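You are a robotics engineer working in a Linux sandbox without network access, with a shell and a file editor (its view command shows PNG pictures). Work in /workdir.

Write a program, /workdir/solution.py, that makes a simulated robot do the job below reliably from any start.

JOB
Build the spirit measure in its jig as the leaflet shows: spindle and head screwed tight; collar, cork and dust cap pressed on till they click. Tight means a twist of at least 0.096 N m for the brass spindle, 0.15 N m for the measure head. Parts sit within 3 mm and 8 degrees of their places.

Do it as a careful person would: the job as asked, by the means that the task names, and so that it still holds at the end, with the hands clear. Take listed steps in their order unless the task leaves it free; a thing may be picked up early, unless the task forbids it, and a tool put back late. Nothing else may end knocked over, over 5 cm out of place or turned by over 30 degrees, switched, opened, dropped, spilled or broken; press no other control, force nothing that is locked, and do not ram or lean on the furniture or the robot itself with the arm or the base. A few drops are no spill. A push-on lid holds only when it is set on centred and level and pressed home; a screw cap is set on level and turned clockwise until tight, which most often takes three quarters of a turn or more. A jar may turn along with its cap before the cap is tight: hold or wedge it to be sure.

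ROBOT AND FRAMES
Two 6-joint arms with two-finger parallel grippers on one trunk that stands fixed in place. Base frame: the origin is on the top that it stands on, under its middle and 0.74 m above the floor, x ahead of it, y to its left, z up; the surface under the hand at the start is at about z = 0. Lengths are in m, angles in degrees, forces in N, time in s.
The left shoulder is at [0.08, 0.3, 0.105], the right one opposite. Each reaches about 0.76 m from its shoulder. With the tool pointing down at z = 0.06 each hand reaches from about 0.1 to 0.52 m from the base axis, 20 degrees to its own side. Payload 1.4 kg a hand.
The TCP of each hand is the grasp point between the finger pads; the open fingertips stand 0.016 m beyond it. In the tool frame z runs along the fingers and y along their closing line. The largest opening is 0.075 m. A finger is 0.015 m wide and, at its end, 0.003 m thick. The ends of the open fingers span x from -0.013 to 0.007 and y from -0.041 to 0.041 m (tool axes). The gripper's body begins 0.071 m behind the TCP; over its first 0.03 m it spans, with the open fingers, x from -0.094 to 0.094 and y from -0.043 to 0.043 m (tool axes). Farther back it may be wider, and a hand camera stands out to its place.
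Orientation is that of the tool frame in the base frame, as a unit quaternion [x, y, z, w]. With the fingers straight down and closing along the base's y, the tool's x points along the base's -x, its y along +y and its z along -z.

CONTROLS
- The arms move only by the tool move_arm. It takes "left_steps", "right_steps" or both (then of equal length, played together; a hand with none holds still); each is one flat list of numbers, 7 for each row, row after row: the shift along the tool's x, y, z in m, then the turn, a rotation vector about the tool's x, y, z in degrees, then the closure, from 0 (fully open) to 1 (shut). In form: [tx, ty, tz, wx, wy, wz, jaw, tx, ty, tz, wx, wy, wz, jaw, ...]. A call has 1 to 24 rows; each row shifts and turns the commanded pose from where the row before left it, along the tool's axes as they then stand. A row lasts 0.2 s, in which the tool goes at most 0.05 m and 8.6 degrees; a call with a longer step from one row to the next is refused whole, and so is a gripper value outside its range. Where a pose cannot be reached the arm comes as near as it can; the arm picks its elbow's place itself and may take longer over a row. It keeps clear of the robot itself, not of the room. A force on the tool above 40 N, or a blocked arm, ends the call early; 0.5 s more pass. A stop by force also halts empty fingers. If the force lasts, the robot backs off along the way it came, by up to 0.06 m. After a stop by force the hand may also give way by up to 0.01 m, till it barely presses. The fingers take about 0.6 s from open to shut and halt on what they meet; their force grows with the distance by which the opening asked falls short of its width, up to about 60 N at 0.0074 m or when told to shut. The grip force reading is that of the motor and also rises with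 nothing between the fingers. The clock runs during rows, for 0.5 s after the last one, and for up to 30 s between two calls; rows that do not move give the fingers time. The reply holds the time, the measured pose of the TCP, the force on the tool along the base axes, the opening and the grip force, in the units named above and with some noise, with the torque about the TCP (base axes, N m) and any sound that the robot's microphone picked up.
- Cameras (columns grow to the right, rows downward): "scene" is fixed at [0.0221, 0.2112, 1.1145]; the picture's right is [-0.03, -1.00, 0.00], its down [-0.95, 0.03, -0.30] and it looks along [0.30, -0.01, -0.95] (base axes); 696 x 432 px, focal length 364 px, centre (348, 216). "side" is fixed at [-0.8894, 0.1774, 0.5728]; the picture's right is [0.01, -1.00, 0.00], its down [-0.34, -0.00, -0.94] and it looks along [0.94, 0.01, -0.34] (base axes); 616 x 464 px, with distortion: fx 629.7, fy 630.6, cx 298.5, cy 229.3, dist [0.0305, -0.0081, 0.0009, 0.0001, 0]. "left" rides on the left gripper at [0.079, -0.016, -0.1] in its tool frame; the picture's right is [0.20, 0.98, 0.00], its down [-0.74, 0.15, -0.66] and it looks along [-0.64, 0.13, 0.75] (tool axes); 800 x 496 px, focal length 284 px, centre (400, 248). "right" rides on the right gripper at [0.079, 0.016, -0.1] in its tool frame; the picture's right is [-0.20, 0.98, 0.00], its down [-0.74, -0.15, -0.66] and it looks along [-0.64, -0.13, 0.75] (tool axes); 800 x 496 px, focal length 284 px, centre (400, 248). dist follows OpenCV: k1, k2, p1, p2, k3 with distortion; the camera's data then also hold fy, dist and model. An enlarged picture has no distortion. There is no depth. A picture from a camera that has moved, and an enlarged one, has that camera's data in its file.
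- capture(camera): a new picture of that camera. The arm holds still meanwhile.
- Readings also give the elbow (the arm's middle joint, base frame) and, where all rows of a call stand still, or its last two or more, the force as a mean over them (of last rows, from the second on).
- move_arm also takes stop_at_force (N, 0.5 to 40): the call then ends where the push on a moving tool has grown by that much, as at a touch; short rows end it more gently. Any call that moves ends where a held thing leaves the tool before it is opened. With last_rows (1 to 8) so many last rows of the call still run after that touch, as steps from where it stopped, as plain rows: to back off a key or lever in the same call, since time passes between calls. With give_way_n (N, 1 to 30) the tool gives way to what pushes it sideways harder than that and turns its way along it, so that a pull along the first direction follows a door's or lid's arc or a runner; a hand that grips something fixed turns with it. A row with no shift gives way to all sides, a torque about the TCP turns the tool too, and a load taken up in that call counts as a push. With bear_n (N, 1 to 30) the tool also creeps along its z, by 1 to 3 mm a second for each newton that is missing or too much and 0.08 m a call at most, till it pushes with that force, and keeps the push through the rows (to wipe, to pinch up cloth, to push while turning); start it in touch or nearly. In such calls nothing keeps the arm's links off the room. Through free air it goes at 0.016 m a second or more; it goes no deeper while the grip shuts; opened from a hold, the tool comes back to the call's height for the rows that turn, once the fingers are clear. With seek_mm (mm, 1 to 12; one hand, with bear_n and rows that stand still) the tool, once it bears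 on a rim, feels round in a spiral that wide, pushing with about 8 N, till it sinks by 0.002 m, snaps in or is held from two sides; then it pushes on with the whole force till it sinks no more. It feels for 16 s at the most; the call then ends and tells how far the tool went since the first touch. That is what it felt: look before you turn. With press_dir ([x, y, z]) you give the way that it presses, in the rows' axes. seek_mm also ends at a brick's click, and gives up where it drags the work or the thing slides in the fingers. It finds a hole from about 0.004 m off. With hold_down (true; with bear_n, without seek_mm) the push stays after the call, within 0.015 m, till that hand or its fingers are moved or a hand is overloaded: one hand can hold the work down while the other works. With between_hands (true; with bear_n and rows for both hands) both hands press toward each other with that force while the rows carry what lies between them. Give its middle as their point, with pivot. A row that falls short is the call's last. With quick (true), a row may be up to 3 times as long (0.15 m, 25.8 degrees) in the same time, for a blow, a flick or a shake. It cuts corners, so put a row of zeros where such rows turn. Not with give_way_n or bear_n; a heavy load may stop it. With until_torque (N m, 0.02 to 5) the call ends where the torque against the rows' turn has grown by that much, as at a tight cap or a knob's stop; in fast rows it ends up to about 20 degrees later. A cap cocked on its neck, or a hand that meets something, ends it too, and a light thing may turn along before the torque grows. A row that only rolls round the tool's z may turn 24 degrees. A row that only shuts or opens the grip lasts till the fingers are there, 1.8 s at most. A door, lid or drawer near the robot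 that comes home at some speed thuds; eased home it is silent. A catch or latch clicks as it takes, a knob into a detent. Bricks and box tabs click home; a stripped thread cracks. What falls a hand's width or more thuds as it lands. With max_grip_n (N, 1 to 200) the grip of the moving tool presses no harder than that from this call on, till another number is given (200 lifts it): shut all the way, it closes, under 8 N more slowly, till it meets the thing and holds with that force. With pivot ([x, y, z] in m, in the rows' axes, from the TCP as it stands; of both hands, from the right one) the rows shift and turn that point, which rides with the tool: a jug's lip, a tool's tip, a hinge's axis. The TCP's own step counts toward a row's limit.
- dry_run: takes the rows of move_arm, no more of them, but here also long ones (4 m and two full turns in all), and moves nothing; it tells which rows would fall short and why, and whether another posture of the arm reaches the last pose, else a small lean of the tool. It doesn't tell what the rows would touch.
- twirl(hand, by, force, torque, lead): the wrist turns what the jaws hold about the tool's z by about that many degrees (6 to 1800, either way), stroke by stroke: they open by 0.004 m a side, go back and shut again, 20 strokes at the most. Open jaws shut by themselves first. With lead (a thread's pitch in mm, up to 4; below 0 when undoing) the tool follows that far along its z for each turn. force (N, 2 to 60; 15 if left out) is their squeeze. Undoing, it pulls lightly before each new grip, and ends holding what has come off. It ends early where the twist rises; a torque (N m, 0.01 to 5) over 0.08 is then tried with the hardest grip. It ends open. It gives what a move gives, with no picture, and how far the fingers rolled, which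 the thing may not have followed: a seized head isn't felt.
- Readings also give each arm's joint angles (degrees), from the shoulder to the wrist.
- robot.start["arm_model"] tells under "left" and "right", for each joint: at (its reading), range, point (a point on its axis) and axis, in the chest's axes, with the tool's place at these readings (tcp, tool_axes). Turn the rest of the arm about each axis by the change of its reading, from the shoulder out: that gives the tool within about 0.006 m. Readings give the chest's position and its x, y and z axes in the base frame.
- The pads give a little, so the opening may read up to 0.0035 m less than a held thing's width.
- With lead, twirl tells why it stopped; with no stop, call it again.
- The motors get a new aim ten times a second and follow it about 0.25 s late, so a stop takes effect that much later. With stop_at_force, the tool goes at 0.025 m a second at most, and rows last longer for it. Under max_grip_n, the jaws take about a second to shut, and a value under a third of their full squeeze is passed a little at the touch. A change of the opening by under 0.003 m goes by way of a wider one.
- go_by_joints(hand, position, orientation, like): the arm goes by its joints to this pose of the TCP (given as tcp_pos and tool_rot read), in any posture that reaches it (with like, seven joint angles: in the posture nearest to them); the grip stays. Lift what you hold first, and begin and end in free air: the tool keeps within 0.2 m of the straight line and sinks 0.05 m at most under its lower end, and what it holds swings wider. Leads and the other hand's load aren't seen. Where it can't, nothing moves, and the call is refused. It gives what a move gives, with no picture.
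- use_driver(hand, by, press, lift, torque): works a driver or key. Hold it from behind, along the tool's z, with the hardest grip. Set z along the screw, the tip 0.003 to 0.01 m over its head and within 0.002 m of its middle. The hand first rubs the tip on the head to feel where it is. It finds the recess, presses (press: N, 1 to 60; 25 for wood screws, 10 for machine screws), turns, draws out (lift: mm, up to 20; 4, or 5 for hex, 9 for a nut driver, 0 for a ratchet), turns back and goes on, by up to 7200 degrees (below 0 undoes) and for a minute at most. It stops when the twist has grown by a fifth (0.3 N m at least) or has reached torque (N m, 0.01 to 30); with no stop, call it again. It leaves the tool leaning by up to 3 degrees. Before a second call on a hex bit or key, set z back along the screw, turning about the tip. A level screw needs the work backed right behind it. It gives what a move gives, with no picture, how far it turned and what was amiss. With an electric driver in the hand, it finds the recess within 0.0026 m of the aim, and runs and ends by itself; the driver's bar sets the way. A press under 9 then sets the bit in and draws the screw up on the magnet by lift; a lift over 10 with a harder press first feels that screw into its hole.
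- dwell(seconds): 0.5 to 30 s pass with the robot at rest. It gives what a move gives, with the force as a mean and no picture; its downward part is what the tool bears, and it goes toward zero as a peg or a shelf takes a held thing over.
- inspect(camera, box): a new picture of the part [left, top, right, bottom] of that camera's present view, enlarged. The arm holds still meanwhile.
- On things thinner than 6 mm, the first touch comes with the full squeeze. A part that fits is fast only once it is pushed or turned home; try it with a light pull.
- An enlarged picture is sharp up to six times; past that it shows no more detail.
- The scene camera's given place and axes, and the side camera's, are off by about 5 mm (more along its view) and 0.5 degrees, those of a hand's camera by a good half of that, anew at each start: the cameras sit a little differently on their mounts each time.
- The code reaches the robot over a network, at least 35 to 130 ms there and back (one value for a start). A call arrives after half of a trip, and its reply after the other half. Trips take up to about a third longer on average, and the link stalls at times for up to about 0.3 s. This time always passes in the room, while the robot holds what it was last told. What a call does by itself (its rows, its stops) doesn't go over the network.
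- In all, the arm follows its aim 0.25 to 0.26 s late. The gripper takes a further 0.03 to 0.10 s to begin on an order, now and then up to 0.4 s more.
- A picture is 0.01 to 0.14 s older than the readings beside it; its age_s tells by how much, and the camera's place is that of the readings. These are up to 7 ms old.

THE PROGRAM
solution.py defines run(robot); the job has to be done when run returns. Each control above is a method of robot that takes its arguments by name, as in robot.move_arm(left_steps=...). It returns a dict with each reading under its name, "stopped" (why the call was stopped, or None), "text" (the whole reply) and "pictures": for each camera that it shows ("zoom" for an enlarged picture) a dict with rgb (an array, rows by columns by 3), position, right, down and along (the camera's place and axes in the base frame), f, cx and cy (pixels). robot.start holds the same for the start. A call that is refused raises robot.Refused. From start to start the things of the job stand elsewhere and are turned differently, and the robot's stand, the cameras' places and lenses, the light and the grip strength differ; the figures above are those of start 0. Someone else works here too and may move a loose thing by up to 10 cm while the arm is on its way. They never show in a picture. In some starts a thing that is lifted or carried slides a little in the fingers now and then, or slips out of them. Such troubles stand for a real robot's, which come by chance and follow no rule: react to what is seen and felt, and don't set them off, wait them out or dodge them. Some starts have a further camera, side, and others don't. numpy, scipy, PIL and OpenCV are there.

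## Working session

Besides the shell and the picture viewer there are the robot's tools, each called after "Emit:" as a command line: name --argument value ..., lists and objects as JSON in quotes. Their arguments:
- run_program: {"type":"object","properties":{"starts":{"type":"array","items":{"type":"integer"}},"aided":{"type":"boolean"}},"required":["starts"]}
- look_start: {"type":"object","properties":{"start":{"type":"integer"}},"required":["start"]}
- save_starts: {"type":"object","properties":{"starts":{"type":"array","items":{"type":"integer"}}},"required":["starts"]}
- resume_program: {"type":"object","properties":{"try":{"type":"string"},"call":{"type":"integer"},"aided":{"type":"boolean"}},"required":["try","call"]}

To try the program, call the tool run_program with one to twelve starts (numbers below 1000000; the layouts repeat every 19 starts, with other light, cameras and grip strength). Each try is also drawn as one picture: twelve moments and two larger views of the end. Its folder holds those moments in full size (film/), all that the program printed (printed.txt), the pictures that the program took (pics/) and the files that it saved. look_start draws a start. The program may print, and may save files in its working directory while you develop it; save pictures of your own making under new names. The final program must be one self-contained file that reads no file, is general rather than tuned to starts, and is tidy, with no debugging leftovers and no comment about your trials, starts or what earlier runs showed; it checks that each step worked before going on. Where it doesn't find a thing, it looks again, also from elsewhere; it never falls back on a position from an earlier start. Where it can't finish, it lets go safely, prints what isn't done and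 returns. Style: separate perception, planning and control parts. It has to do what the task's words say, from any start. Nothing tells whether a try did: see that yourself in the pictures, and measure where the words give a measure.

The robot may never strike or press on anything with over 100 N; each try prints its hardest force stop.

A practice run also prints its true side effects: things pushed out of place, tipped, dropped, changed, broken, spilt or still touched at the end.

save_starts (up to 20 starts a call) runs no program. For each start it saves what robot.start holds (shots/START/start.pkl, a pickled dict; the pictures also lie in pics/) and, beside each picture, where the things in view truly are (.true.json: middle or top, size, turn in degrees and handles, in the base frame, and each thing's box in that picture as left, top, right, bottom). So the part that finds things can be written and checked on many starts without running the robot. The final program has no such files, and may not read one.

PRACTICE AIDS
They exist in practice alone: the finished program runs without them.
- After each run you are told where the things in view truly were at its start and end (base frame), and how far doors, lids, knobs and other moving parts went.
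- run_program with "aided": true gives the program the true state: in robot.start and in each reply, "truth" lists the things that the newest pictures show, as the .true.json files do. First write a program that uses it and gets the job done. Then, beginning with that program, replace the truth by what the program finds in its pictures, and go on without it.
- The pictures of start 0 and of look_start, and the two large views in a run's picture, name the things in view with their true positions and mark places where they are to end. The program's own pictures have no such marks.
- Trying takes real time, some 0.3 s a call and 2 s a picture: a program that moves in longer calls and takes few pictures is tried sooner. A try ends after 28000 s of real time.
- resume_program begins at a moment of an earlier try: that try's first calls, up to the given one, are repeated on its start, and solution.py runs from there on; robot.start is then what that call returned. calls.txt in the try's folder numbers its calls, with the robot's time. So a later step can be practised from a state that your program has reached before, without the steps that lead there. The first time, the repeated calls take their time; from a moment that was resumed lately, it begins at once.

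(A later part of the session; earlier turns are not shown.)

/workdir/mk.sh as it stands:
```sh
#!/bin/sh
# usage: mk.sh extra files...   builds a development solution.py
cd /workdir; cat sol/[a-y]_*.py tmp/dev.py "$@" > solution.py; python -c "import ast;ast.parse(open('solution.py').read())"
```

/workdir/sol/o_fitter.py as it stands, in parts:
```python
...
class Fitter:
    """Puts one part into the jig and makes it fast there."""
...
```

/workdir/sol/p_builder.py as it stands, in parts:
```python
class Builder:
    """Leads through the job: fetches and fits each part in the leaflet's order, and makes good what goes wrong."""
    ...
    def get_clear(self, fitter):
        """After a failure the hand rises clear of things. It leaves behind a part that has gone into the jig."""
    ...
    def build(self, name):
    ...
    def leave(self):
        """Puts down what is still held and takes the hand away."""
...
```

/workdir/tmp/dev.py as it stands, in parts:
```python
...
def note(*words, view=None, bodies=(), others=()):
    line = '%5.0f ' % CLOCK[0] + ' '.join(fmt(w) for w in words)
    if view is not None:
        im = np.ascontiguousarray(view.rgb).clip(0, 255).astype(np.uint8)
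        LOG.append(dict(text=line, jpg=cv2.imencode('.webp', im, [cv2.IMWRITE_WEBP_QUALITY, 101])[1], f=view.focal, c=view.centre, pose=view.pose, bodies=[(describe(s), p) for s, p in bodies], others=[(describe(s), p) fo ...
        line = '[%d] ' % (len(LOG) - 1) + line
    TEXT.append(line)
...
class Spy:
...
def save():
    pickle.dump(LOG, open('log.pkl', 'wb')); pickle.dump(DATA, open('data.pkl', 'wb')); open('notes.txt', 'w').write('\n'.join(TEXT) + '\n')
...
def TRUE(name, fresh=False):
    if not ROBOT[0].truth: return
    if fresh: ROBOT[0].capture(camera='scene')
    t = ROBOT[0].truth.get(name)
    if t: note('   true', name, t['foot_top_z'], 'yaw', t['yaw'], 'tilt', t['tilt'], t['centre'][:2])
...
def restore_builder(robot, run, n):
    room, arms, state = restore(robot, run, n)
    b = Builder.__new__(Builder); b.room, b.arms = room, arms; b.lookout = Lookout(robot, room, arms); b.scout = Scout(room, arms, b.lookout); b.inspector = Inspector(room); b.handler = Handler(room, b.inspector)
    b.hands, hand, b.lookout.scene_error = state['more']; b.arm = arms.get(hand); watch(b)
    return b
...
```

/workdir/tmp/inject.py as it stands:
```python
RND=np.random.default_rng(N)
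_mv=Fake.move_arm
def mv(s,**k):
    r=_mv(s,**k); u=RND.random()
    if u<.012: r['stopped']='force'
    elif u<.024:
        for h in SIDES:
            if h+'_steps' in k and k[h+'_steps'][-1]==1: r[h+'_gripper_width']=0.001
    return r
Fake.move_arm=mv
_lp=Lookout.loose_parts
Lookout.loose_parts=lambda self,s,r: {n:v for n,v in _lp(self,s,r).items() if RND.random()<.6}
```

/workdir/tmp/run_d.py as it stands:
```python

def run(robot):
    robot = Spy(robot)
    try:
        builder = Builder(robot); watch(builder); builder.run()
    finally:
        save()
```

```bash
cd /workdir; ./mk.sh tmp/run_d.py; (time python tmp/fake2.py 3 > tmp/o1.txt 2>&1 &  python tmp/fake2.py 5 tmp/inject.py > tmp/o2.txt 2>&1; wait) 2>&1 | tail -4; tail -n 8 tmp/o1.txt; tail -n 30 tmp/o2.txt; for r in 211 213 215 217 212 214 216; do echo == $r; grep -n "TESTDROP\|checkpoint\|FAILURE\|=====" runs/030_start$r/notes.txt | cut -c1-150 | awk '{print}' | head -40 | tail -22; done
```

```text
real	0m25.206s
user	0m24.222s
sys	0m0.200s
The spirit measure is built.
 24.384815454483032 [875.600000000047]
done 3 11
push bar: the right hand lost its part; trying again
return spring: the right hand was stopped; trying again
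brass spindle: the right hand was stopped; trying again
brass spindle: the right hand was stopped; trying again
brass spindle: the right hand lost its part; trying again
brass spindle: the right hand was stopped; trying again
measure head: the right hand lost its part; trying again
measure head: the right hand was stopped; trying again
measure head: the fingers missed the measure head in the jig; trying again
roam 0.02 7 0.8 s ['tapered cork', np.float64(0.0234)]
dust cap: the right hand lost its part; trying again
dust cap: the right hand was stopped; trying again
The spirit measure is built.
  124 FAILURE push bar the right hand lost its part
  218 FAILURE return spring the right hand was stopped
  265 FAILURE brass spindle the right hand was stopped
  305 FAILURE brass spindle the right hand was stopped
  383 FAILURE brass spindle the right hand lost its part
  493 FAILURE brass spindle the right hand was stopped
  709 FAILURE measure head the right hand lost its part
  735 FAILURE measure head the right hand was stopped
  746 FAILURE measure head the fingers missed the measure head in the jig
  895 FAILURE dust cap the right hand lost its part
  927 FAILURE dust cap the right hand was stopped 25.087347745895386 [956.2000000000577]
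done 5 11
== 211
28:  130 ===== push bar
29:  130 checkpoint push bar call 85
40:  150 TESTDROP at [ 0.36 -0.24  0.1 ] from jig 0.09
41:  151 FAILURE push bar the right hand lost its part
43:  151 checkpoint trouble call 100
71:  196 ===== return spring
72:  196 checkpoint return spring call 131
123:  251 ===== chrome housing
124:  251 checkpoint chrome housing call 175
138:  288 TESTDROP at [ 0.4  -0.16  0.12] from jig 0.00
139:  288 FAILURE chrome housing the right hand lost its part
141:  288 checkpoint trouble call 194
150:  344 FAILURE chrome housing the chrome housing is not where it was seen
152:  344 checkpoint trouble call 218
161:  404 FAILURE chrome housing the chrome housing is not where it was seen
163:  404 checkpoint trouble call 242
172:  476 FAILURE chrome housing the chrome housing is not where it was seen
174:  476 checkpoint trouble call 269
== 213
371:  781 ===== green seal
372:  781 checkpoint green seal call 465
400:  829 ===== measure head
401:  829 checkpoint measure head call 495
481: 1020 ===== copper collar
482: 1020 checkpoint copper collar call 593
496: 1052 TESTDROP at [ 0.32 -0.05  0.17] from jig 0.00
497: 1052 FAILURE copper collar the right hand lost its part
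499: 1052 checkpoint trouble call 612
505: 1085 FAILURE copper collar the copper collar is not as it was seen
507: 1085 checkpoint trouble call 626
512: 1116 FAILURE copper collar the copper collar is not as it was seen
514: 1116 checkpoint trouble call 638
516: 1136 FAILURE copper collar the copper collar is not where it was seen
518: 1136 checkpoint trouble call 647
525: 1175 FAILURE copper collar the copper collar is not as it was seen
527: 1175 checkpoint trouble call 670
536: 1207 FAILURE copper collar the copper collar is not as it was seen
538: 1207 checkpoint trouble call 684
543: 1238 FAILURE copper collar the copper collar is not as it was seen
545: 1238 checkpoint trouble call 696
550: 1282 FAILURE copper collar the copper collar is not as it was seen
== 215
143:  370 checkpoint trouble call 233
237:  654 ===== red seal
238:  654 checkpoint red seal call 394
282:  702 ===== sight tube
283:  702 checkpoint sight tube call 430
313:  738 ===== green seal
314:  738 checkpoint green seal call 457
346:  775 ===== measure head
347:  775 checkpoint measure head call 484
358:  801 TESTDROP at [ 0.51 -0.24  0.18] from jig 0.13
359:  802 FAILURE measure head the right hand lost its part
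361:  802 checkpoint trouble call 499
452: 1018 ===== copper collar
453: 1018 checkpoint copper collar call 617
466: 1049 TESTDROP at [ 0.4  -0.16  0.18] from jig 0.00
467: 1050 FAILURE copper collar the right hand lost its part
469: 1050 checkpoint trouble call 635
473: 1076 FAILURE copper collar the copper collar is not where it was seen
475: 1076 checkpoint trouble call 656
482: 1114 FAILURE copper collar the copper collar is not as it was seen
484: 1114 checkpoint trouble call 680
489: 1132 FAILURE copper collar the copper collar is not as it was seen
== 217
346:  868 ===== green seal
347:  868 checkpoint green seal call 493
358:  901 TESTDROP at [0.23 0.02 0.09] from jig 0.19
359:  902 FAILURE green seal the left hand lost its part
361:  902 checkpoint trouble call 510
391:  959 ===== measure head
392:  959 checkpoint measure head call 546
404:  986 TESTDROP at [ 0.24 -0.45  0.18] from jig 0.31
405:  987 FAILURE measure head the right hand lost its part
407:  987 checkpoint trouble call 561
549: 1232 ===== copper collar
550: 1232 checkpoint copper collar call 695
592: 1292 ===== tapered cork
593: 1292 checkpoint tapered cork call 733
604: 1317 TESTDROP at [ 0.33 -0.18  0.21] from jig 0.03
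605: 1318 FAILURE tapered cork the right hand lost its part
607: 1318 checkpoint trouble call 747
619: 1378 FAILURE tapered cork the fingers missed the tapered cork
621: 1378 checkpoint trouble call 767
626: 1426 FAILURE tapered cork the tapered cork is not as it was seen
628: 1426 checkpoint trouble call 785
663: 1507 FAILURE tapered cork the fingers do not get to the tapered cork
== 212
355:  754 checkpoint measure head call 466
419:  909 ===== copper collar
420:  909 checkpoint copper collar call 551
430:  935 TESTDROP at [ 0.29 -0.55  0.12] from jig 0.40
431:  936 FAILURE copper collar the right hand lost its part
433:  936 checkpoint trouble call 567
469:  987 ===== tapered cork
470:  987 checkpoint tapered cork call 604
485: 1020 TESTDROP at [ 0.32 -0.15  0.19] from jig 0.00
486: 1020 FAILURE tapered cork the right hand lost its part
488: 1020 checkpoint trouble call 624
506: 1083 FAILURE tapered cork the fingers do not get to the tapered cork
508: 1083 checkpoint trouble call 650
525: 1143 FAILURE tapered cork the fingers do not get to the tapered cork
527: 1143 checkpoint trouble call 672
544: 1202 FAILURE tapered cork the fingers do not get to the tapered cork
546: 1202 checkpoint trouble call 695
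563: 1255 FAILURE tapered cork the fingers do not get to the tapered cork
565: 1255 checkpoint trouble call 717
582: 1312 FAILURE tapered cork the fingers do not get to the tapered cork
584: 1312 checkpoint trouble call 740
589: 1354 FAILURE tapered cork the tapered cork is not as it was seen
== 214
127:  298 TESTDROP at [ 0.27 -0.26  0.1 ] from jig 0.01
128:  299 FAILURE chrome housing the right hand lost its part
130:  299 checkpoint trouble call 191
136:  324 ===== brass spindle
137:  324 checkpoint brass spindle call 210
147:  346 TESTDROP at [ 0.26 -0.25  0.13] from jig 0.00
148:  346 FAILURE brass spindle the right hand lost its part
150:  346 checkpoint trouble call 224
153:  370 FAILURE brass spindle no hand can take the brass spindle as it lies
155:  370 checkpoint trouble call 235
158:  382 FAILURE brass spindle no hand can take the brass spindle as it lies
160:  382 checkpoint trouble call 241
163:  395 FAILURE brass spindle no hand can take the brass spindle as it lies
165:  395 checkpoint trouble call 247
168:  406 FAILURE brass spindle no hand can take the brass spindle as it lies
170:  406 checkpoint trouble call 253
173:  416 FAILURE brass spindle no hand can take the brass spindle as it lies
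175:  416 checkpoint trouble call 259
178:  427 FAILURE brass spindle no hand can take the brass spindle as it lies
180:  427 checkpoint trouble call 265
183:  437 FAILURE brass spindle no hand can take the brass spindle as it lies
185:  437 checkpoint trouble call 271
== 216
131:  259 checkpoint brass spindle call 177
239:  531 ===== red seal
240:  531 checkpoint red seal call 325
275:  572 ===== sight tube
276:  572 checkpoint sight tube call 355
293:  606 TESTDROP at [ 0.46 -0.27  0.18] from jig 0.12
294:  607 FAILURE sight tube the right hand lost its part
296:  607 checkpoint trouble call 376
299:  612 FAILURE sight tube no hand can take the sight tube as it lies
301:  612 checkpoint trouble call 382
304:  620 FAILURE sight tube no hand can take the sight tube as it lies
306:  620 checkpoint trouble call 388
309:  628 FAILURE sight tube no hand can take the sight tube as it lies
311:  628 checkpoint trouble call 394
314:  637 FAILURE sight tube no hand can take the sight tube as it lies
316:  637 checkpoint trouble call 400
319:  646 FAILURE sight tube no hand can take the sight tube as it lies
321:  646 checkpoint trouble call 406
324:  655 FAILURE sight tube no hand can take the sight tube as it lies
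326:  655 checkpoint trouble call 412
329:  664 FAILURE sight tube no hand can take the sight tube as it lies
331:  664 checkpoint trouble call 418
```

```bash
cd /workdir; cat > tmp/run_r.py <<'E'

def run(robot):
    robot = Spy(robot)
    try:
        run, n, names = min(CASES, key=lambda c: abs(c[3] - robot.start['time_s']))[:3]
        builder = restore_builder(robot, run, n)
        with suppress(Failure):
            builder.get_clear(Fitter(builder.room, builder.inspector, names[0]))
        Builder.ATTEMPTS = 10
        for name in names:
            note('=====', name); builder.build(name); TRUE(name, True)
        builder.leave()
    except Exception:
        import traceback; note(traceback.format_exc())
    finally:
        save()
CASES = [('030_start211', 194, ['chrome housing'], 288), ('030_start213', 612, ['copper collar'], 1052), ('030_start214', 224, ['brass spindle'], 346),
 ('030_start216', 376, ['sight tube'], 607), ('030_start217', 747, ['tapered cork'], 1318), ('030_start212', 624, ['tapered cork'], 1020)]
E
./mk.sh tmp/run_r.py; head -3 runs/030_start211/calls.txt; sed -n 192,197p runs/030_start211/calls.txt | cut -c1-200
```

```text
1 0.1 s capture
2 5.4 s move_arm
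3 6.2 s go_by_joints
192 287.8 s move_arm
193 288.5 s go_by_joints
194 288.6 s capture
195 289.8 s move_arm
196 291.2 s move_arm
197 291.2 s capture
```

Emit:
resume_program --try "030_start211" --call 194 --aided true

```text
start 211: the program ran to its end; ended at 459 s after 85 calls; force stops 0; side effects: none; picture: runs/031_start211/film.png
truly, at the start (base frame, m): push bar middle [0.325, -0.296, 0.025], turned -93.0 degrees; return spring middle [0.412, 0.124, 0.009], turned 101.0 degrees; chrome housing middle [0.056, -0.106, 0.011], turned -4.0 degrees; red seal middle [0.196, -0.023, 0.015], turned -71.0 degrees; sight tube middle [0.633, -0.203, 0.017], turned -8.0 degrees; green seal middle [0.171, 0.046, 0.015], turned -71.0 degrees; brass spindle middle [0.45, -0.068, 0.027], turned 78.0 degrees; measure head middle [0.487, -0.28, 0.031], turned -167.0 degrees; copper collar middle [0.572, -0.341, 0.006], turned -19.0 degrees; tapered cork middle [0.297, -0.197, 0.014], turned 101.0 degrees; dust cap middle [0.594, -0.408, 0.007], turned 126.0 degrees; seal rest middle [0.184, 0.011, 0.006], turned -71.0 degrees; leaflet middle [0.668, -0.014, 0.133], turned -48.0 degrees
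truly, at the end (base frame, m): push bar middle [0.4, -0.166, 0.045], turned -45.0 degrees; return spring middle [0.401, -0.167, 0.043], turned 53.0 degrees; chrome housing middle [0.4, -0.166, 0.063], turned -113.0 degrees; red seal middle [0.196, -0.023, 0.015], turned -71.0 degrees; sight tube middle [0.633, -0.203, 0.017], turned -8.0 degrees; green seal middle [0.171, 0.046, 0.015], turned -71.0 degrees; brass spindle middle [0.45, -0.068, 0.027], turned 78.0 degrees; measure head middle [0.487, -0.28, 0.031], turned -167.0 degrees; copper collar middle [0.572, -0.341, 0.006], turned -19.0 degrees; tapered cork middle [0.297, -0.197, 0.014], turned 101.0 degrees; dust cap middle [0.594, -0.408, 0.007], turned 126.0 degrees
```

```bash
cd /workdir; cut -c1-190 runs/031_start211/notes.txt | head -70
```

```text
  291 ===== chrome housing
[0]   291 seen: spindle 0.66/2, tube 0.29/2, head 0.56/2, collar 0.48/3, cap 0.81/4 
[1]   296 stack 0.47 [ 0.23  0.02 -0.09 -0.13  0.07  0.03]
[2]   296 seat chrome housing 0.10 [ 0.03 -0.02 51.22] [-0.14 -0.05]
[3]   296 stack 0.50 [ 0.3  -0.04 -0.12 -0.19  0.09  0.05]
[4]   296 seat chrome housing 0.11 [-0.07  0.09 56.45] [-0.21  0.21]
[5]   296 attitude chrome housing 0.22 609 0.37 0.68  lean 86.65 [ 394.42 -174.56   58.16] low 33.65
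[6]   326 seen: housing 0.24/-386!!, spindle 0.61/1, red 0.68/0, tube 0.55/0, green 0.58/13, head 0.44/2, collar 0.82/0, cork 0.63/3, cap 0.69/5 
[7]   342 attitude chrome housing 0.80 713 0.82 17.58  lean 7.59 [ 375.84 -142.8    41.13] low 27.69
  342 grasp left 28.00 -54.48 grip -5.00
[8]   362 seen: spindle 0.46/0, collar 0.35/5, cork 0.55/3 
[9]   362 locate chrome housing 0.67 [-0.68  0.09 -0.31] z 30.42
[10]   362 locate chrome housing 0.72 [ 0.   -0.11 -0.03] z 30.39
  362 reach [ -1.11  -1.28 -37.05]
[11]   366 locate chrome housing 0.70 [-0.38  0.27  0.17] z 30.55
  366 reach [-0.06 -0.84 -1.  ]
  368 reach [-0.01  0.37  2.44]
  369 reach [1.04 0.07 2.44]
  370 reach [1.04 0.21 2.09]
  372 reach [-0.27  0.3   0.31]
  374 shut chrome housing 46.10 16.40
[12]   376 held chrome housing 0.73 [ 6.55  0.26 23.92] [0.47 0.26 0.74] [-19.82  -0.87]
  382 check 0.70 0.20
  385 lower -0.93 7.35 lean 1.88
  387 lower -1.23 7.05 lean 1.89
  390    true chrome housing [0.0, 0.021] yaw -76.00 tilt 0 [0.309, 0.136]
[13]   393 attitude chrome housing 0.60 732 0.77 14.15 rests lean 0.48 [309.19 135.79   9.51] low -1.18
  408 grasp right 10.00 60.25 grip 5.00
[14]   418 seen: housing 0.30/7 
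[15]   418 locate chrome housing 0.54 [-0.91 -1.11  4.63] z 5.76
[16]   418 locate chrome housing 0.60 [-0.24 -0.44 -0.15] z 5.61
  418 grasp right 20.00 60.32 grip 5.00
[17]   424 seen: housing 0.32/3 
[18]   424 locate chrome housing 0.58 [-0.88 -0.82  1.72] z 3.38
[19]   424 locate chrome housing 0.61 [ 0.06  0.01 -0.12] z 3.25
  424 reach [ -3.47   0.67 -54.98]
[20]   428 locate chrome housing 0.66 [-0.16 -1.52 -0.37] z 2.89
  428 reach [-1.15 -2.2  -2.32]
  430 reach [-1.96  0.95 -2.11]
  431 reach [ 0.92  0.06 -1.54]
  433 shut chrome housing 45.70 15.80
[21]   436 held chrome housing 0.71 [ 2.42  0.14 23.85] [-2.02  0.14  0.13] [-19.03  -0.48]
  442 check 0.65 0.30
[22]   442 stack 0.51 [ 0.46  1.85 -1.51  0.01 -0.29  0.2 ]
  442 guide 0.58 211 [ 0.01 -0.31 19.99] [0.01 0.02]
  446 check 0.67 0.26
[23]   446 stack 0.46 [ 0.45  2.1  -1.56  0.16 -0.33  0.23]
  446 guide 0.59 166 [-0.13 -0.31 20.03] [ 0.09 -0.  ]
  446 line [ 0.22 -0.09  0.01] 0.83 over 5.17
  448 dip h 52.77 off [0.98 0.8 ] lean 1.76 w 45.70 [-3.4, -1.7, -0.7] [-0.01, 0.0, -0.01] [-0.03  0.7  -0.25  0.17  0.03 -0.11]
  448 check 0.64 0.29
[24]   448 stack 0.53 [ 1.79  2.71 -1.02  0.42 -0.43  0.33]
  448 guide 0.58 170 [-0.37 -0.4  20.02] [0.14 0.01]
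  448 seen h 52.43 off [-0.15  0.18] lean 1.48 w 45.70 [-3.4, -1.7, -0.7] [-0.01, 0.0, -0.01] [-0.05  0.7  -0.21  0.17  0.01 -0.08]
[25]   451 stack 0.57 [ 0.96  0.4   0.14  0.18 -0.15  0.22]
[26]   451 seat chrome housing 0.64 [-0.41 -0.24 52.18] [-0.06 -0.21]
  451    true chrome housing [0.052, 0.073] yaw -113.00 tilt 0 [0.4, -0.166]
```

Emit:
resume_program --try "030_start213" --call 612 --aided true

```text
start 213: the program ran to its end; ended at 1090 s after 26 calls; force stops 0; side effects: none; picture: runs/032_start213/film.png
truly, at the start (base frame, m): push bar middle [0.432, 0.032, 0.025], turned -139.0 degrees; return spring middle [0.204, -0.044, 0.009], turned -30.0 degrees; chrome housing middle [0.261, 0.321, 0.011], turned -65.0 degrees; red seal middle [0.266, 0.13, 0.015], turned -98.0 degrees; sight tube middle [0.244, -0.356, 0.017], turned 100.0 degrees; green seal middle [0.276, 0.204, 0.015], turned -98.0 degrees; brass spindle middle [0.259, -0.169, 0.027], turned -167.0 degrees; measure head middle [0.35, -0.202, 0.031], turned 87.0 degrees; copper collar middle [0.394, -0.098, 0.006], turned 32.0 degrees; tapered cork middle [0.297, -0.314, 0.014], turned 86.0 degrees; dust cap middle [0.249, -0.063, 0.007], turned -151.0 degrees; seal rest middle [0.271, 0.167, 0.006], turned -98.0 degrees; leaflet middle [0.6, 0.031, 0.133], turned -92.0 degrees
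truly, at the end (base frame, m): push bar middle [0.315, -0.051, 0.045], turned -91.0 degrees; return spring middle [0.315, -0.051, 0.043], turned -47.0 degrees; chrome housing middle [0.315, -0.051, 0.062], turned -133.0 degrees; red seal middle [0.315, -0.051, 0.062], turned -120.0 degrees; sight tube middle [0.315, -0.051, 0.081], turned -176.0 degrees; green seal middle [0.315, -0.051, 0.101], turned -128.0 degrees; brass spindle middle [0.315, -0.051, 0.087], turned -54.0 degrees; measure head middle [0.315, -0.051, 0.136], turned -173.0 degrees; copper collar middle [0.315, -0.051, 0.124], turned 25.0 degrees; tapered cork middle [0.297, -0.314, 0.014], turned 86.0 degrees; dust cap middle [0.249, -0.063, 0.007], turned -151.0 degrees; seal rest middle [0.271, 0.17, 0.006], turned -98.0 degrees
```

Emit:
resume_program --try "030_start214" --call 224 --aided true

```text
start 214: the program ran to its end; ended at 780 s after 224 calls; force stops 0; side effects: none; picture: runs/033_start214/film.png
truly, at the start (base frame, m): push bar middle [0.339, -0.031, 0.025], turned 100.0 degrees; return spring middle [0.379, 0.149, 0.009], turned 15.0 degrees; chrome housing middle [0.4, -0.194, 0.011], turned -2.0 degrees; red seal middle [0.23, -0.118, 0.015], turned -55.0 degrees; sight tube middle [0.224, -0.361, 0.017], turned -9.0 degrees; green seal middle [0.188, -0.057, 0.015], turned -55.0 degrees; brass spindle middle [0.188, -0.21, 0.027], turned 108.0 degrees; measure head middle [0.368, -0.328, 0.031], turned 47.0 degrees; copper collar middle [0.293, -0.354, 0.006], turned -111.0 degrees; tapered cork middle [0.104, -0.2, 0.014], turned 84.0 degrees; dust cap middle [0.329, -0.588, 0.007], turned -27.0 degrees; leaflet middle [0.558, -0.25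, 0.133], turned -84.0 degrees; seal rest middle [0.209, -0.088, 0.006], turned -55.0 degrees
truly, at the end (base frame, m): push bar middle [0.265, -0.249, 0.045], turned 89.0 degrees; return spring middle [0.265, -0.25, 0.043], turned -39.0 degrees; chrome housing middle [0.265, -0.25, 0.063], turned -14.0 degrees; red seal middle [0.23, -0.118, 0.015], turned -55.0 degrees; sight tube middle [0.224, -0.361, 0.017], turned -9.0 degrees; green seal middle [0.188, -0.057, 0.015], turned -55.0 degrees; brass spindle middle [0.265, -0.249, 0.087], turned -119.0 degrees; measure head middle [0.368, -0.328, 0.031], turned 47.0 degrees; copper collar middle [0.293, -0.354, 0.006], turned -111.0 degrees; tapered cork middle [0.104, -0.2, 0.014], turned 84.0 degrees; dust cap middle [0.329, -0.588, 0.007], turned -27.0 degrees; seal rest middle [0.209, -0.088, 0.006], turned -55.0 degrees
```

Emit:
resume_program --try "030_start216" --call 376 --aided true

```text
start 216: the program ran to its end; ended at 724 s after 73 calls; force stops 0; side effects: none; picture: runs/034_start216/film.png
truly, at the start (base frame, m): push bar middle [0.394, -0.005, 0.025], turned -74.0 degrees; return spring middle [0.251, -0.292, 0.009], turned 91.0 degrees; chrome housing middle [0.155, 0.009, 0.011], turned -24.0 degrees; red seal middle [0.255, 0.054, 0.015], turned -38.0 degrees; sight tube middle [0.464, -0.562, 0.017], turned -146.0 degrees; green seal middle [0.197, 0.099, 0.015], turned -38.0 degrees; brass spindle middle [0.256, -0.2, 0.027], turned -169.0 degrees; measure head middle [0.47, -0.287, 0.031], turned 164.0 degrees; copper collar middle [0.255, -0.377, 0.006], turned -26.0 degrees; tapered cork middle [0.471, -0.039, 0.014], turned 0.0 degrees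; dust cap middle [0.63, -0.406, 0.007], turned -85.0 degrees; seal rest middle [0.226, 0.077, 0.006], turned -38.0 degrees; leaflet middle [0.553, 0.125, 0.133], turned -51.0 degrees
truly, at the end (base frame, m): push bar middle [0.4, -0.167, 0.045], turned -46.0 degrees; return spring middle [0.4, -0.167, 0.043], turned 126.0 degrees; chrome housing middle [0.4, -0.167, 0.062], turned -75.0 degrees; red seal middle [0.4, -0.166, 0.062], turned -77.0 degrees; sight tube middle [0.399, -0.166, 0.082], turned -83.0 degrees; green seal middle [0.196, 0.1, 0.015], turned -38.0 degrees; brass spindle middle [0.4, -0.167, 0.087], turned -85.0 degrees; measure head middle [0.47, -0.286, 0.031], turned 164.0 degrees; copper collar middle [0.255, -0.377, 0.006], turned -26.0 degrees; tapered cork middle [0.471, -0.039, 0.014], turned 0.0 degrees; dust cap middle [0.63, -0.406, 0.007], turned -85.0 degrees
```

Emit:
resume_program --try "030_start217" --call 747 --aided true

```text
start 217: the program ran to its end; ended at 1393 s after 42 calls; force stops 0; side effects: none; picture: runs/035_start217/film.png
truly, at the start (base frame, m): push bar middle [0.411, 0.01, 0.025], turned 139.0 degrees; return spring middle [0.434, -0.114, 0.009], turned 131.0 degrees; chrome housing middle [0.251, 0.225, 0.011], turned 67.0 degrees; red seal middle [0.399, 0.128, 0.015], turned -92.0 degrees; sight tube middle [0.187, -0.12, 0.017], turned 14.0 degrees; green seal middle [0.401, 0.202, 0.015], turned -92.0 degrees; brass spindle middle [0.19, 0.205, 0.027], turned 38.0 degrees; measure head middle [0.234, -0.456, 0.031], turned 140.0 degrees; copper collar middle [0.423, -0.327, 0.006], turned -104.0 degrees; tapered cork middle [0.293, -0.374, 0.014], turned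 -109.0 degrees; dust cap middle [0.319, -0.293, 0.007], turned 119.0 degrees; seal rest middle [0.4, 0.165, 0.006], turned -92.0 degrees; leaflet middle [0.604, -0.114, 0.133], turned -88.0 degrees
truly, at the end (base frame, m): push bar middle [0.315, -0.15, 0.045], turned 90.0 degrees; return spring middle [0.315, -0.151, 0.043], turned 149.0 degrees; chrome housing middle [0.315, -0.15, 0.062], turned 33.0 degrees; red seal middle [0.315, -0.15, 0.062], turned 170.0 degrees; sight tube middle [0.316, -0.15, 0.081], turned -10.0 degrees; green seal middle [0.315, -0.15, 0.101], turned -162.0 degrees; brass spindle middle [0.315, -0.15, 0.087], turned -156.0 degrees; measure head middle [0.315, -0.15, 0.136], turned -64.0 degrees; copper collar middle [0.315, -0.15, 0.124], turned -71.0 degrees; tapered cork middle [0.315, -0.15, 0.144], turned -135.0 degrees; dust cap middle [0.319, -0.293, 0.007], turned 119.0 degrees
```

```bash
cd /workdir; for r in 032_start213 033_start214 034_start216 035_start217; do echo == $r; grep -v "turn \|check \|guide\|line \[\|stack \|reach \[" runs/$r/notes.txt | cut -c1-170 | head -42; done
```

```text
== 032_start213
 1055 ===== copper collar
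[0]  1055 seen:  
[2]  1059 seat copper collar 0.83 [  0.81   0.56 119.27] [0.15 0.12]
[3]  1059 colour copper collar 0.79
[5]  1062 seat copper collar 0.87 [  0.83   0.54 119.22] [ 0.1 -0. ]
[7]  1066 seat copper collar 0.80 [  0.89   0.4  119.18] [ 0.27 -0.02]
 1071 shut h 119.18 off [-0.12 -0.12] lean 0.92 w 36.20 [-0.4, -0.4, 0.2] [0.03, -0.01, -0.02] [ 0.02 -0.25 -0.23  0.04  0.1  -0.06]
 1074 press 6 h 118.31 off [-0.47 -0.06] lean 1.03 w 36.20 [1.1, 0.8, 3.8] [0.05, -0.05, 0.02] [ 0.08  1.17  0.93  1.34  0.14 -0.1 ]
 1075   call 630 move_arm None ['heard: snap']
 1075 press 12 h 116.62 off [-0.56  0.87] lean 1.24 w 36.20 [-0.2, 0.2, 9.5] [-0.08, -0.05, -0.02] [-0.07  2.51  2.19  2.56  0.16 -0.04]
 1076 eased h 117.63 off [0.19 0.62] lean 1.17 w 36.20 [1.2, 0.6, 3.7] [-0.07, -0.02, -0.02] [-0.06  0.36  0.29  0.47  0.09 -0.09]
[9]  1080 seat copper collar 0.86 [  0.69   0.57 117.94] [0.11 0.01]
 1080    true copper collar [0.118, 0.13] yaw 25.00 tilt 0 [0.315, -0.051]
== 033_start214
  349 ===== brass spindle
[0]   349 seen: spindle 0.66/-28!!, red 0.54/2, green 0.46/2, head 0.34/3, cork 0.54/1 
[1]   370 attitude brass spindle 0.77 163 0.94 12.95 rests lean 94.87 [ 160.06 -236.1     8.73] low 1.23
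  399 grasp right -20.00 -52.50 grip -5.00
[2]   403 seen: spindle 0.20/27!!, red 0.53/2, head 0.17/14, cork 0.57/2, cap 0.42/406!! 
[3]   403 locate brass spindle 0.79 [-2.08  0.96  1.77] z 12.75
[4]   403 locate brass spindle 0.79 [0.01 0.06 0.27] z 13.03
  403 grasp right 16.00 126.94 grip -5.00
[5]   420 seen: red 0.49/4, green 0.42/5, cork 0.27/3, cap 0.24/410!! 
[6]   420 locate brass spindle 0.62 [ 0.1   0.74 -0.5 ] z 12.53
[7]   420 locate brass spindle 0.61 [-0.12  0.26 -0.31] z 12.22
[8]   424 locate brass spindle 0.68 [ 0.51 -0.23 -0.64] z 11.58
  427 shut brass spindle 11.00 19.60
[9]   430 held brass spindle 0.74 [-29.12   0.06  15.81] [-0.22  0.06  0.03] [56.91 -0.56]
[10]   440 held brass spindle 0.78 [-29.34  -0.03  17.88] [-0.22 -0.09  2.07] [56.69 -0.56]
  445 lower -0.73 6.69 lean 87.10
  446 lower -1.75 5.78 lean 86.92
  450    true brass spindle [-0.008, 0.023] yaw -123.00 tilt 95 [0.294, -0.484]
[11]   453 attitude brass spindle 0.74 156 0.91 11.39 rests lean 95.62 [ 290.84 -485.89    8.44] low 0.84
  453 grasp right 36.00 321.32 grip -2.00
[12]   462 seen: cap 0.76/12 
[13]   462 locate brass spindle 0.66 [ 2.   -1.94 -1.44] z 9.60
[14]   462 locate brass spindle 0.67 [-0.19  0.16  0.12] z 9.71
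[15]   466 locate brass spindle 0.73 [-0.46  1.58  1.28] z 11.00
  468 shut brass spindle 10.90 22.10
[16]   470 held brass spindle 0.79 [-19.32  -0.03  28.22] [ 0.22 -0.03  0.41] [48.87 -0.17]
  480 lower -0.35 19.03 lean 14.87
  482 lower -0.72 18.60 lean 14.37
  486    true brass spindle [0.0, 0.053] yaw 97.00 tilt 0 [0.292, -0.489]
[17]   492 attitude brass spindle 0.78 162 0.95 13.47 rests lean 0.77 [ 289.77 -492.09   25.33] low -1.28
  492 grasp right 12.00 -39.96 grip 22.00
[18]   499 seen: spindle 0.65/0 
[19]   499 locate brass spindle 0.78 [ 0.14 -0.32 -0.51] z -1.27
[20]   499 locate brass spindle 0.75 [-0.15  0.21  0.28] z -0.99
[21]   503 locate brass spindle 0.69 [0.64 0.72 0.76] z -0.24
  505 shut brass spindle 11.40 20.20
[22]   508 held brass spindle 0.73 [ 6.66 -0.08 37.87] [-0.03 -0.08 -0.42] [-11.99  -0.38]
  525 dip h 65.16 off [-0.64  0.03] lean 1.32 w 11.40 [-3.5, -0.2, 3.0] [0.15, 0.01, 0.0] [ 0.16  1.01  0.24 -0.27 -0.13 -0.04]
  525 seen h 65.44 off [ 0.33 -0.34] lean 1.33 w 11.40 [-3.5, -0.2, 3.0] [0.15, 0.01, 0.0] [-0.53  1.02  0.27 -0.17 -0.23 -0.71]
[27]   541 seat brass spindle 0.76 [ 0.1  -0.34 65.54] [-0.46 -0.17]
  544 shut h 65.54 off [-0.09  0.37] lean 0.69 w 10.30 [-0.6, -1.3, 0.3] [-0.04, 0.05, 0.0] [ 0.28 -0.27 -0.18 -0.13  0.09  0.17]
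  544    true brass spindle [0.066, 0.119] yaw 61.00 tilt 0 [0.265, -0.25]
== 034_start216
  608 ===== sight tube
[0]   608 seen: tube 0.40/-18, head 0.60/2, cork 0.29/1, cap 0.79/3 
[1]   615 seen: tube 0.37/-18, green 0.60/4, head 0.65/2, collar 0.73/2, cork 0.71/1, cap 0.87/3 
[2]   628 attitude sight tube 0.61 238 0.82 8.89 rests lean 89.64 [ 656.04 -292.93   18.62] low -1.48
  628 grasp right 52.00 314.02 grip -5.00
[3]   640 seen: cap 0.75/2 
[4]   640 locate sight tube 0.88 [-1.78  0.6   1.08] z 19.59
[5]   640 locate sight tube 0.90 [-0.08  0.06  0.13] z 19.72
[6]   644 locate sight tube 0.90 [-1.6  -0.27 -0.11] z 19.61
  648 shut sight tube 37.90 16.90
[7]   650 held sight tube 0.89 [-14.14  -0.12  33.91] [-3.77 -0.01  5.18] [35.92 -0.14]
  662 lower 0.42 18.98 lean 0.70
  664 lower -0.06 18.63 lean 1.31
  667    true sight tube [0.0, 0.034] yaw -35.00 tilt 180 [0.161, -0.015]
[8]   674 attitude sight tube 0.58 240 0.96 9.20 rests lean 0.31 [160.96 -15.42  18.39] low 1.29
  674 grasp right 10.00 70.48 grip 14.00
[9]   683 seen: tube 0.56/1, cork 0.62/6 
[10]   683 locate sight tube 0.79 [-0.14 -0.28  0.49] z 1.25
[11]   683 locate sight tube 0.81 [ 0.03  0.02 -0.09] z 1.16
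[12]   687 locate sight tube 0.73 [-1.19 -1.68  0.57] z 1.73
  690 shut sight tube 38.30 17.10
[13]   692 held sight tube 0.85 [ 5.51  0.04 30.28] [ 0.2   0.04 -0.25] [-9.58 -0.21]
  712 dip h 65.23 off [-0.27 -1.1 ] lean 1.97 w 38.30 [-6.6, -2.9, -1.6] [0.02, -0.07, -0.02] [-0.14  1.   -0.34  0.09 -0.02 -0.01]
  712 seen h 64.70 off [-0.29  0.04] lean 1.06 w 38.30 [-6.6, -2.9, -1.6] [0.02, -0.07, -0.02] [-0.07  1.06 -0.45  0.11  0.03  0.07]
[19]   716 seat sight tube 0.55 [-0.06 -0.03 63.78] [ 1.15 -0.19]
  716    true sight tube [0.065, 0.099] yaw -83.00 tilt 180 [0.399, -0.166]
== 035_start217
 1321 ===== tapered cork
[0]  1321 seen: cork 0.46/-2 
[1]  1328 attitude tapered cork 0.82 154 0.92 14.01 rests lean 0.18 [ 333.14 -239.18    8.91] low -5.12
 1328 grasp right 30.00 87.55 grip 5.00
[2]  1344 seen: cork 0.59/3 
[3]  1344 locate tapered cork 0.79 [ 0.2   1.26 -1.62] z -3.03
[4]  1344 locate tapered cork 0.82 [-0.09 -0.81  0.44] z -2.59
[5]  1348 locate tapered cork 0.59 [-0.6   0.46  1.08] z -1.52
 1353 shut tapered cork 21.40 16.60
[6]  1356 held tapered cork 0.77 [ 7.64 -0.4  21.62] [ 0.89 -0.4   0.06] [-28.42   0.08]
 1372 dip h 150.13 off [-0.43 -1.71] lean 1.22 w 21.40 [-2.4, -1.3, 0.0] [0.02, -0.03, 0.01] [-0.1   0.46 -0.14 -0.09  0.09 -0.06]
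 1372 seen h 150.27 off [-1.43 -2.53] lean 1.06 w 21.40 [-2.4, -1.3, 0.0] [0.02, -0.03, 0.01] [ 0.08  0.17  0.18 -0.03  0.21  0.04]
 1375 lower h 129.50 off [-0.12  0.25] lean 0.12 w 21.40 [0.4, 0.2, -0.3] [-0.05, 0.0, -0.05] [-0.01 -0.16 -0.17 -0.1  -0.02 -0.07]
 1377 press 6 h 128.76 off [0.88 0.31] lean 0.36 w 21.30 [0.7, 0.1, 4.5] [0.06, -0.16, 0.03] [-0.23  1.    1.17  2.31 -0.11  0.04]
 1379   call 781 move_arm None ['heard: snap']
 1379 press 12 h 127.11 off [1.87 0.86] lean 0.66 w 21.30 [2.4, 1.8, 9.5] [-0.07, -0.05, 0.02] [-0.06  2.2   2.35  4.98 -0.14  0.07]
 1380 eased h 127.76 off [1.4  0.27] lean 0.42 w 21.30 [-0.5, -0.9, 0.2] [-0.03, 0.02, 0.01] [ 0.01  0.38  0.22  1.11 -0.   -0.07]
[11]  1383 seat tapered cork 0.79 [ -0.08  -0.66 128.72] [ 0.17 -0.61]
 1383    true tapered cork [0.13, 0.158] yaw -135.00 tilt 0 [0.315, -0.15]
```

```bash
cd /workdir; python tidy.py; wc -l solution.py; cp -r sol tmp/sol_036; cp solution.py tmp/final_036.py; tail -12 solution.py; head -30 solution.py
```

```text
unused: []
unused in contains {'margin'}
unused in outline {'spacing', 'eye'}
unused in __init__ {'feature'}
3226 lines
3225 solution.py
            self.prepare()
            for name in STEPS:
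                self.build(name)
        except Exception as trouble:
            print(f'Stopping: {trouble}.')
        self.leave()
        undone = [name for name in STEPS if name not in self.room.built]
        print('Not fitted: ' + ', '.join(undone) + '.' if undone else 'The spirit measure is built.')


def run(robot):
    Builder(robot).run()
"""Builds the spirit measure in its jig.

The file has four parts: what is known of the things and the robot, perception, planning and
control. Lengths are in metres and angles in radians unless a name or a comment says otherwise.
"""
import re
from contextlib import suppress
from dataclasses import dataclass
from itertools import islice, product

import cv2
import numpy as np
from scipy.linalg import block_diag
from scipy.optimize import linear_sum_assignment
from scipy.spatial.transform import Rotation

MM = 1e-3
DEG = np.pi / 180
UP = np.array([0.0, 0.0, 1.0])


class Failure(Exception):
    """A step that did not work."""


class Stopped(Failure):
    """The robot has ended a move early."""


class Dropped(Failure):
```

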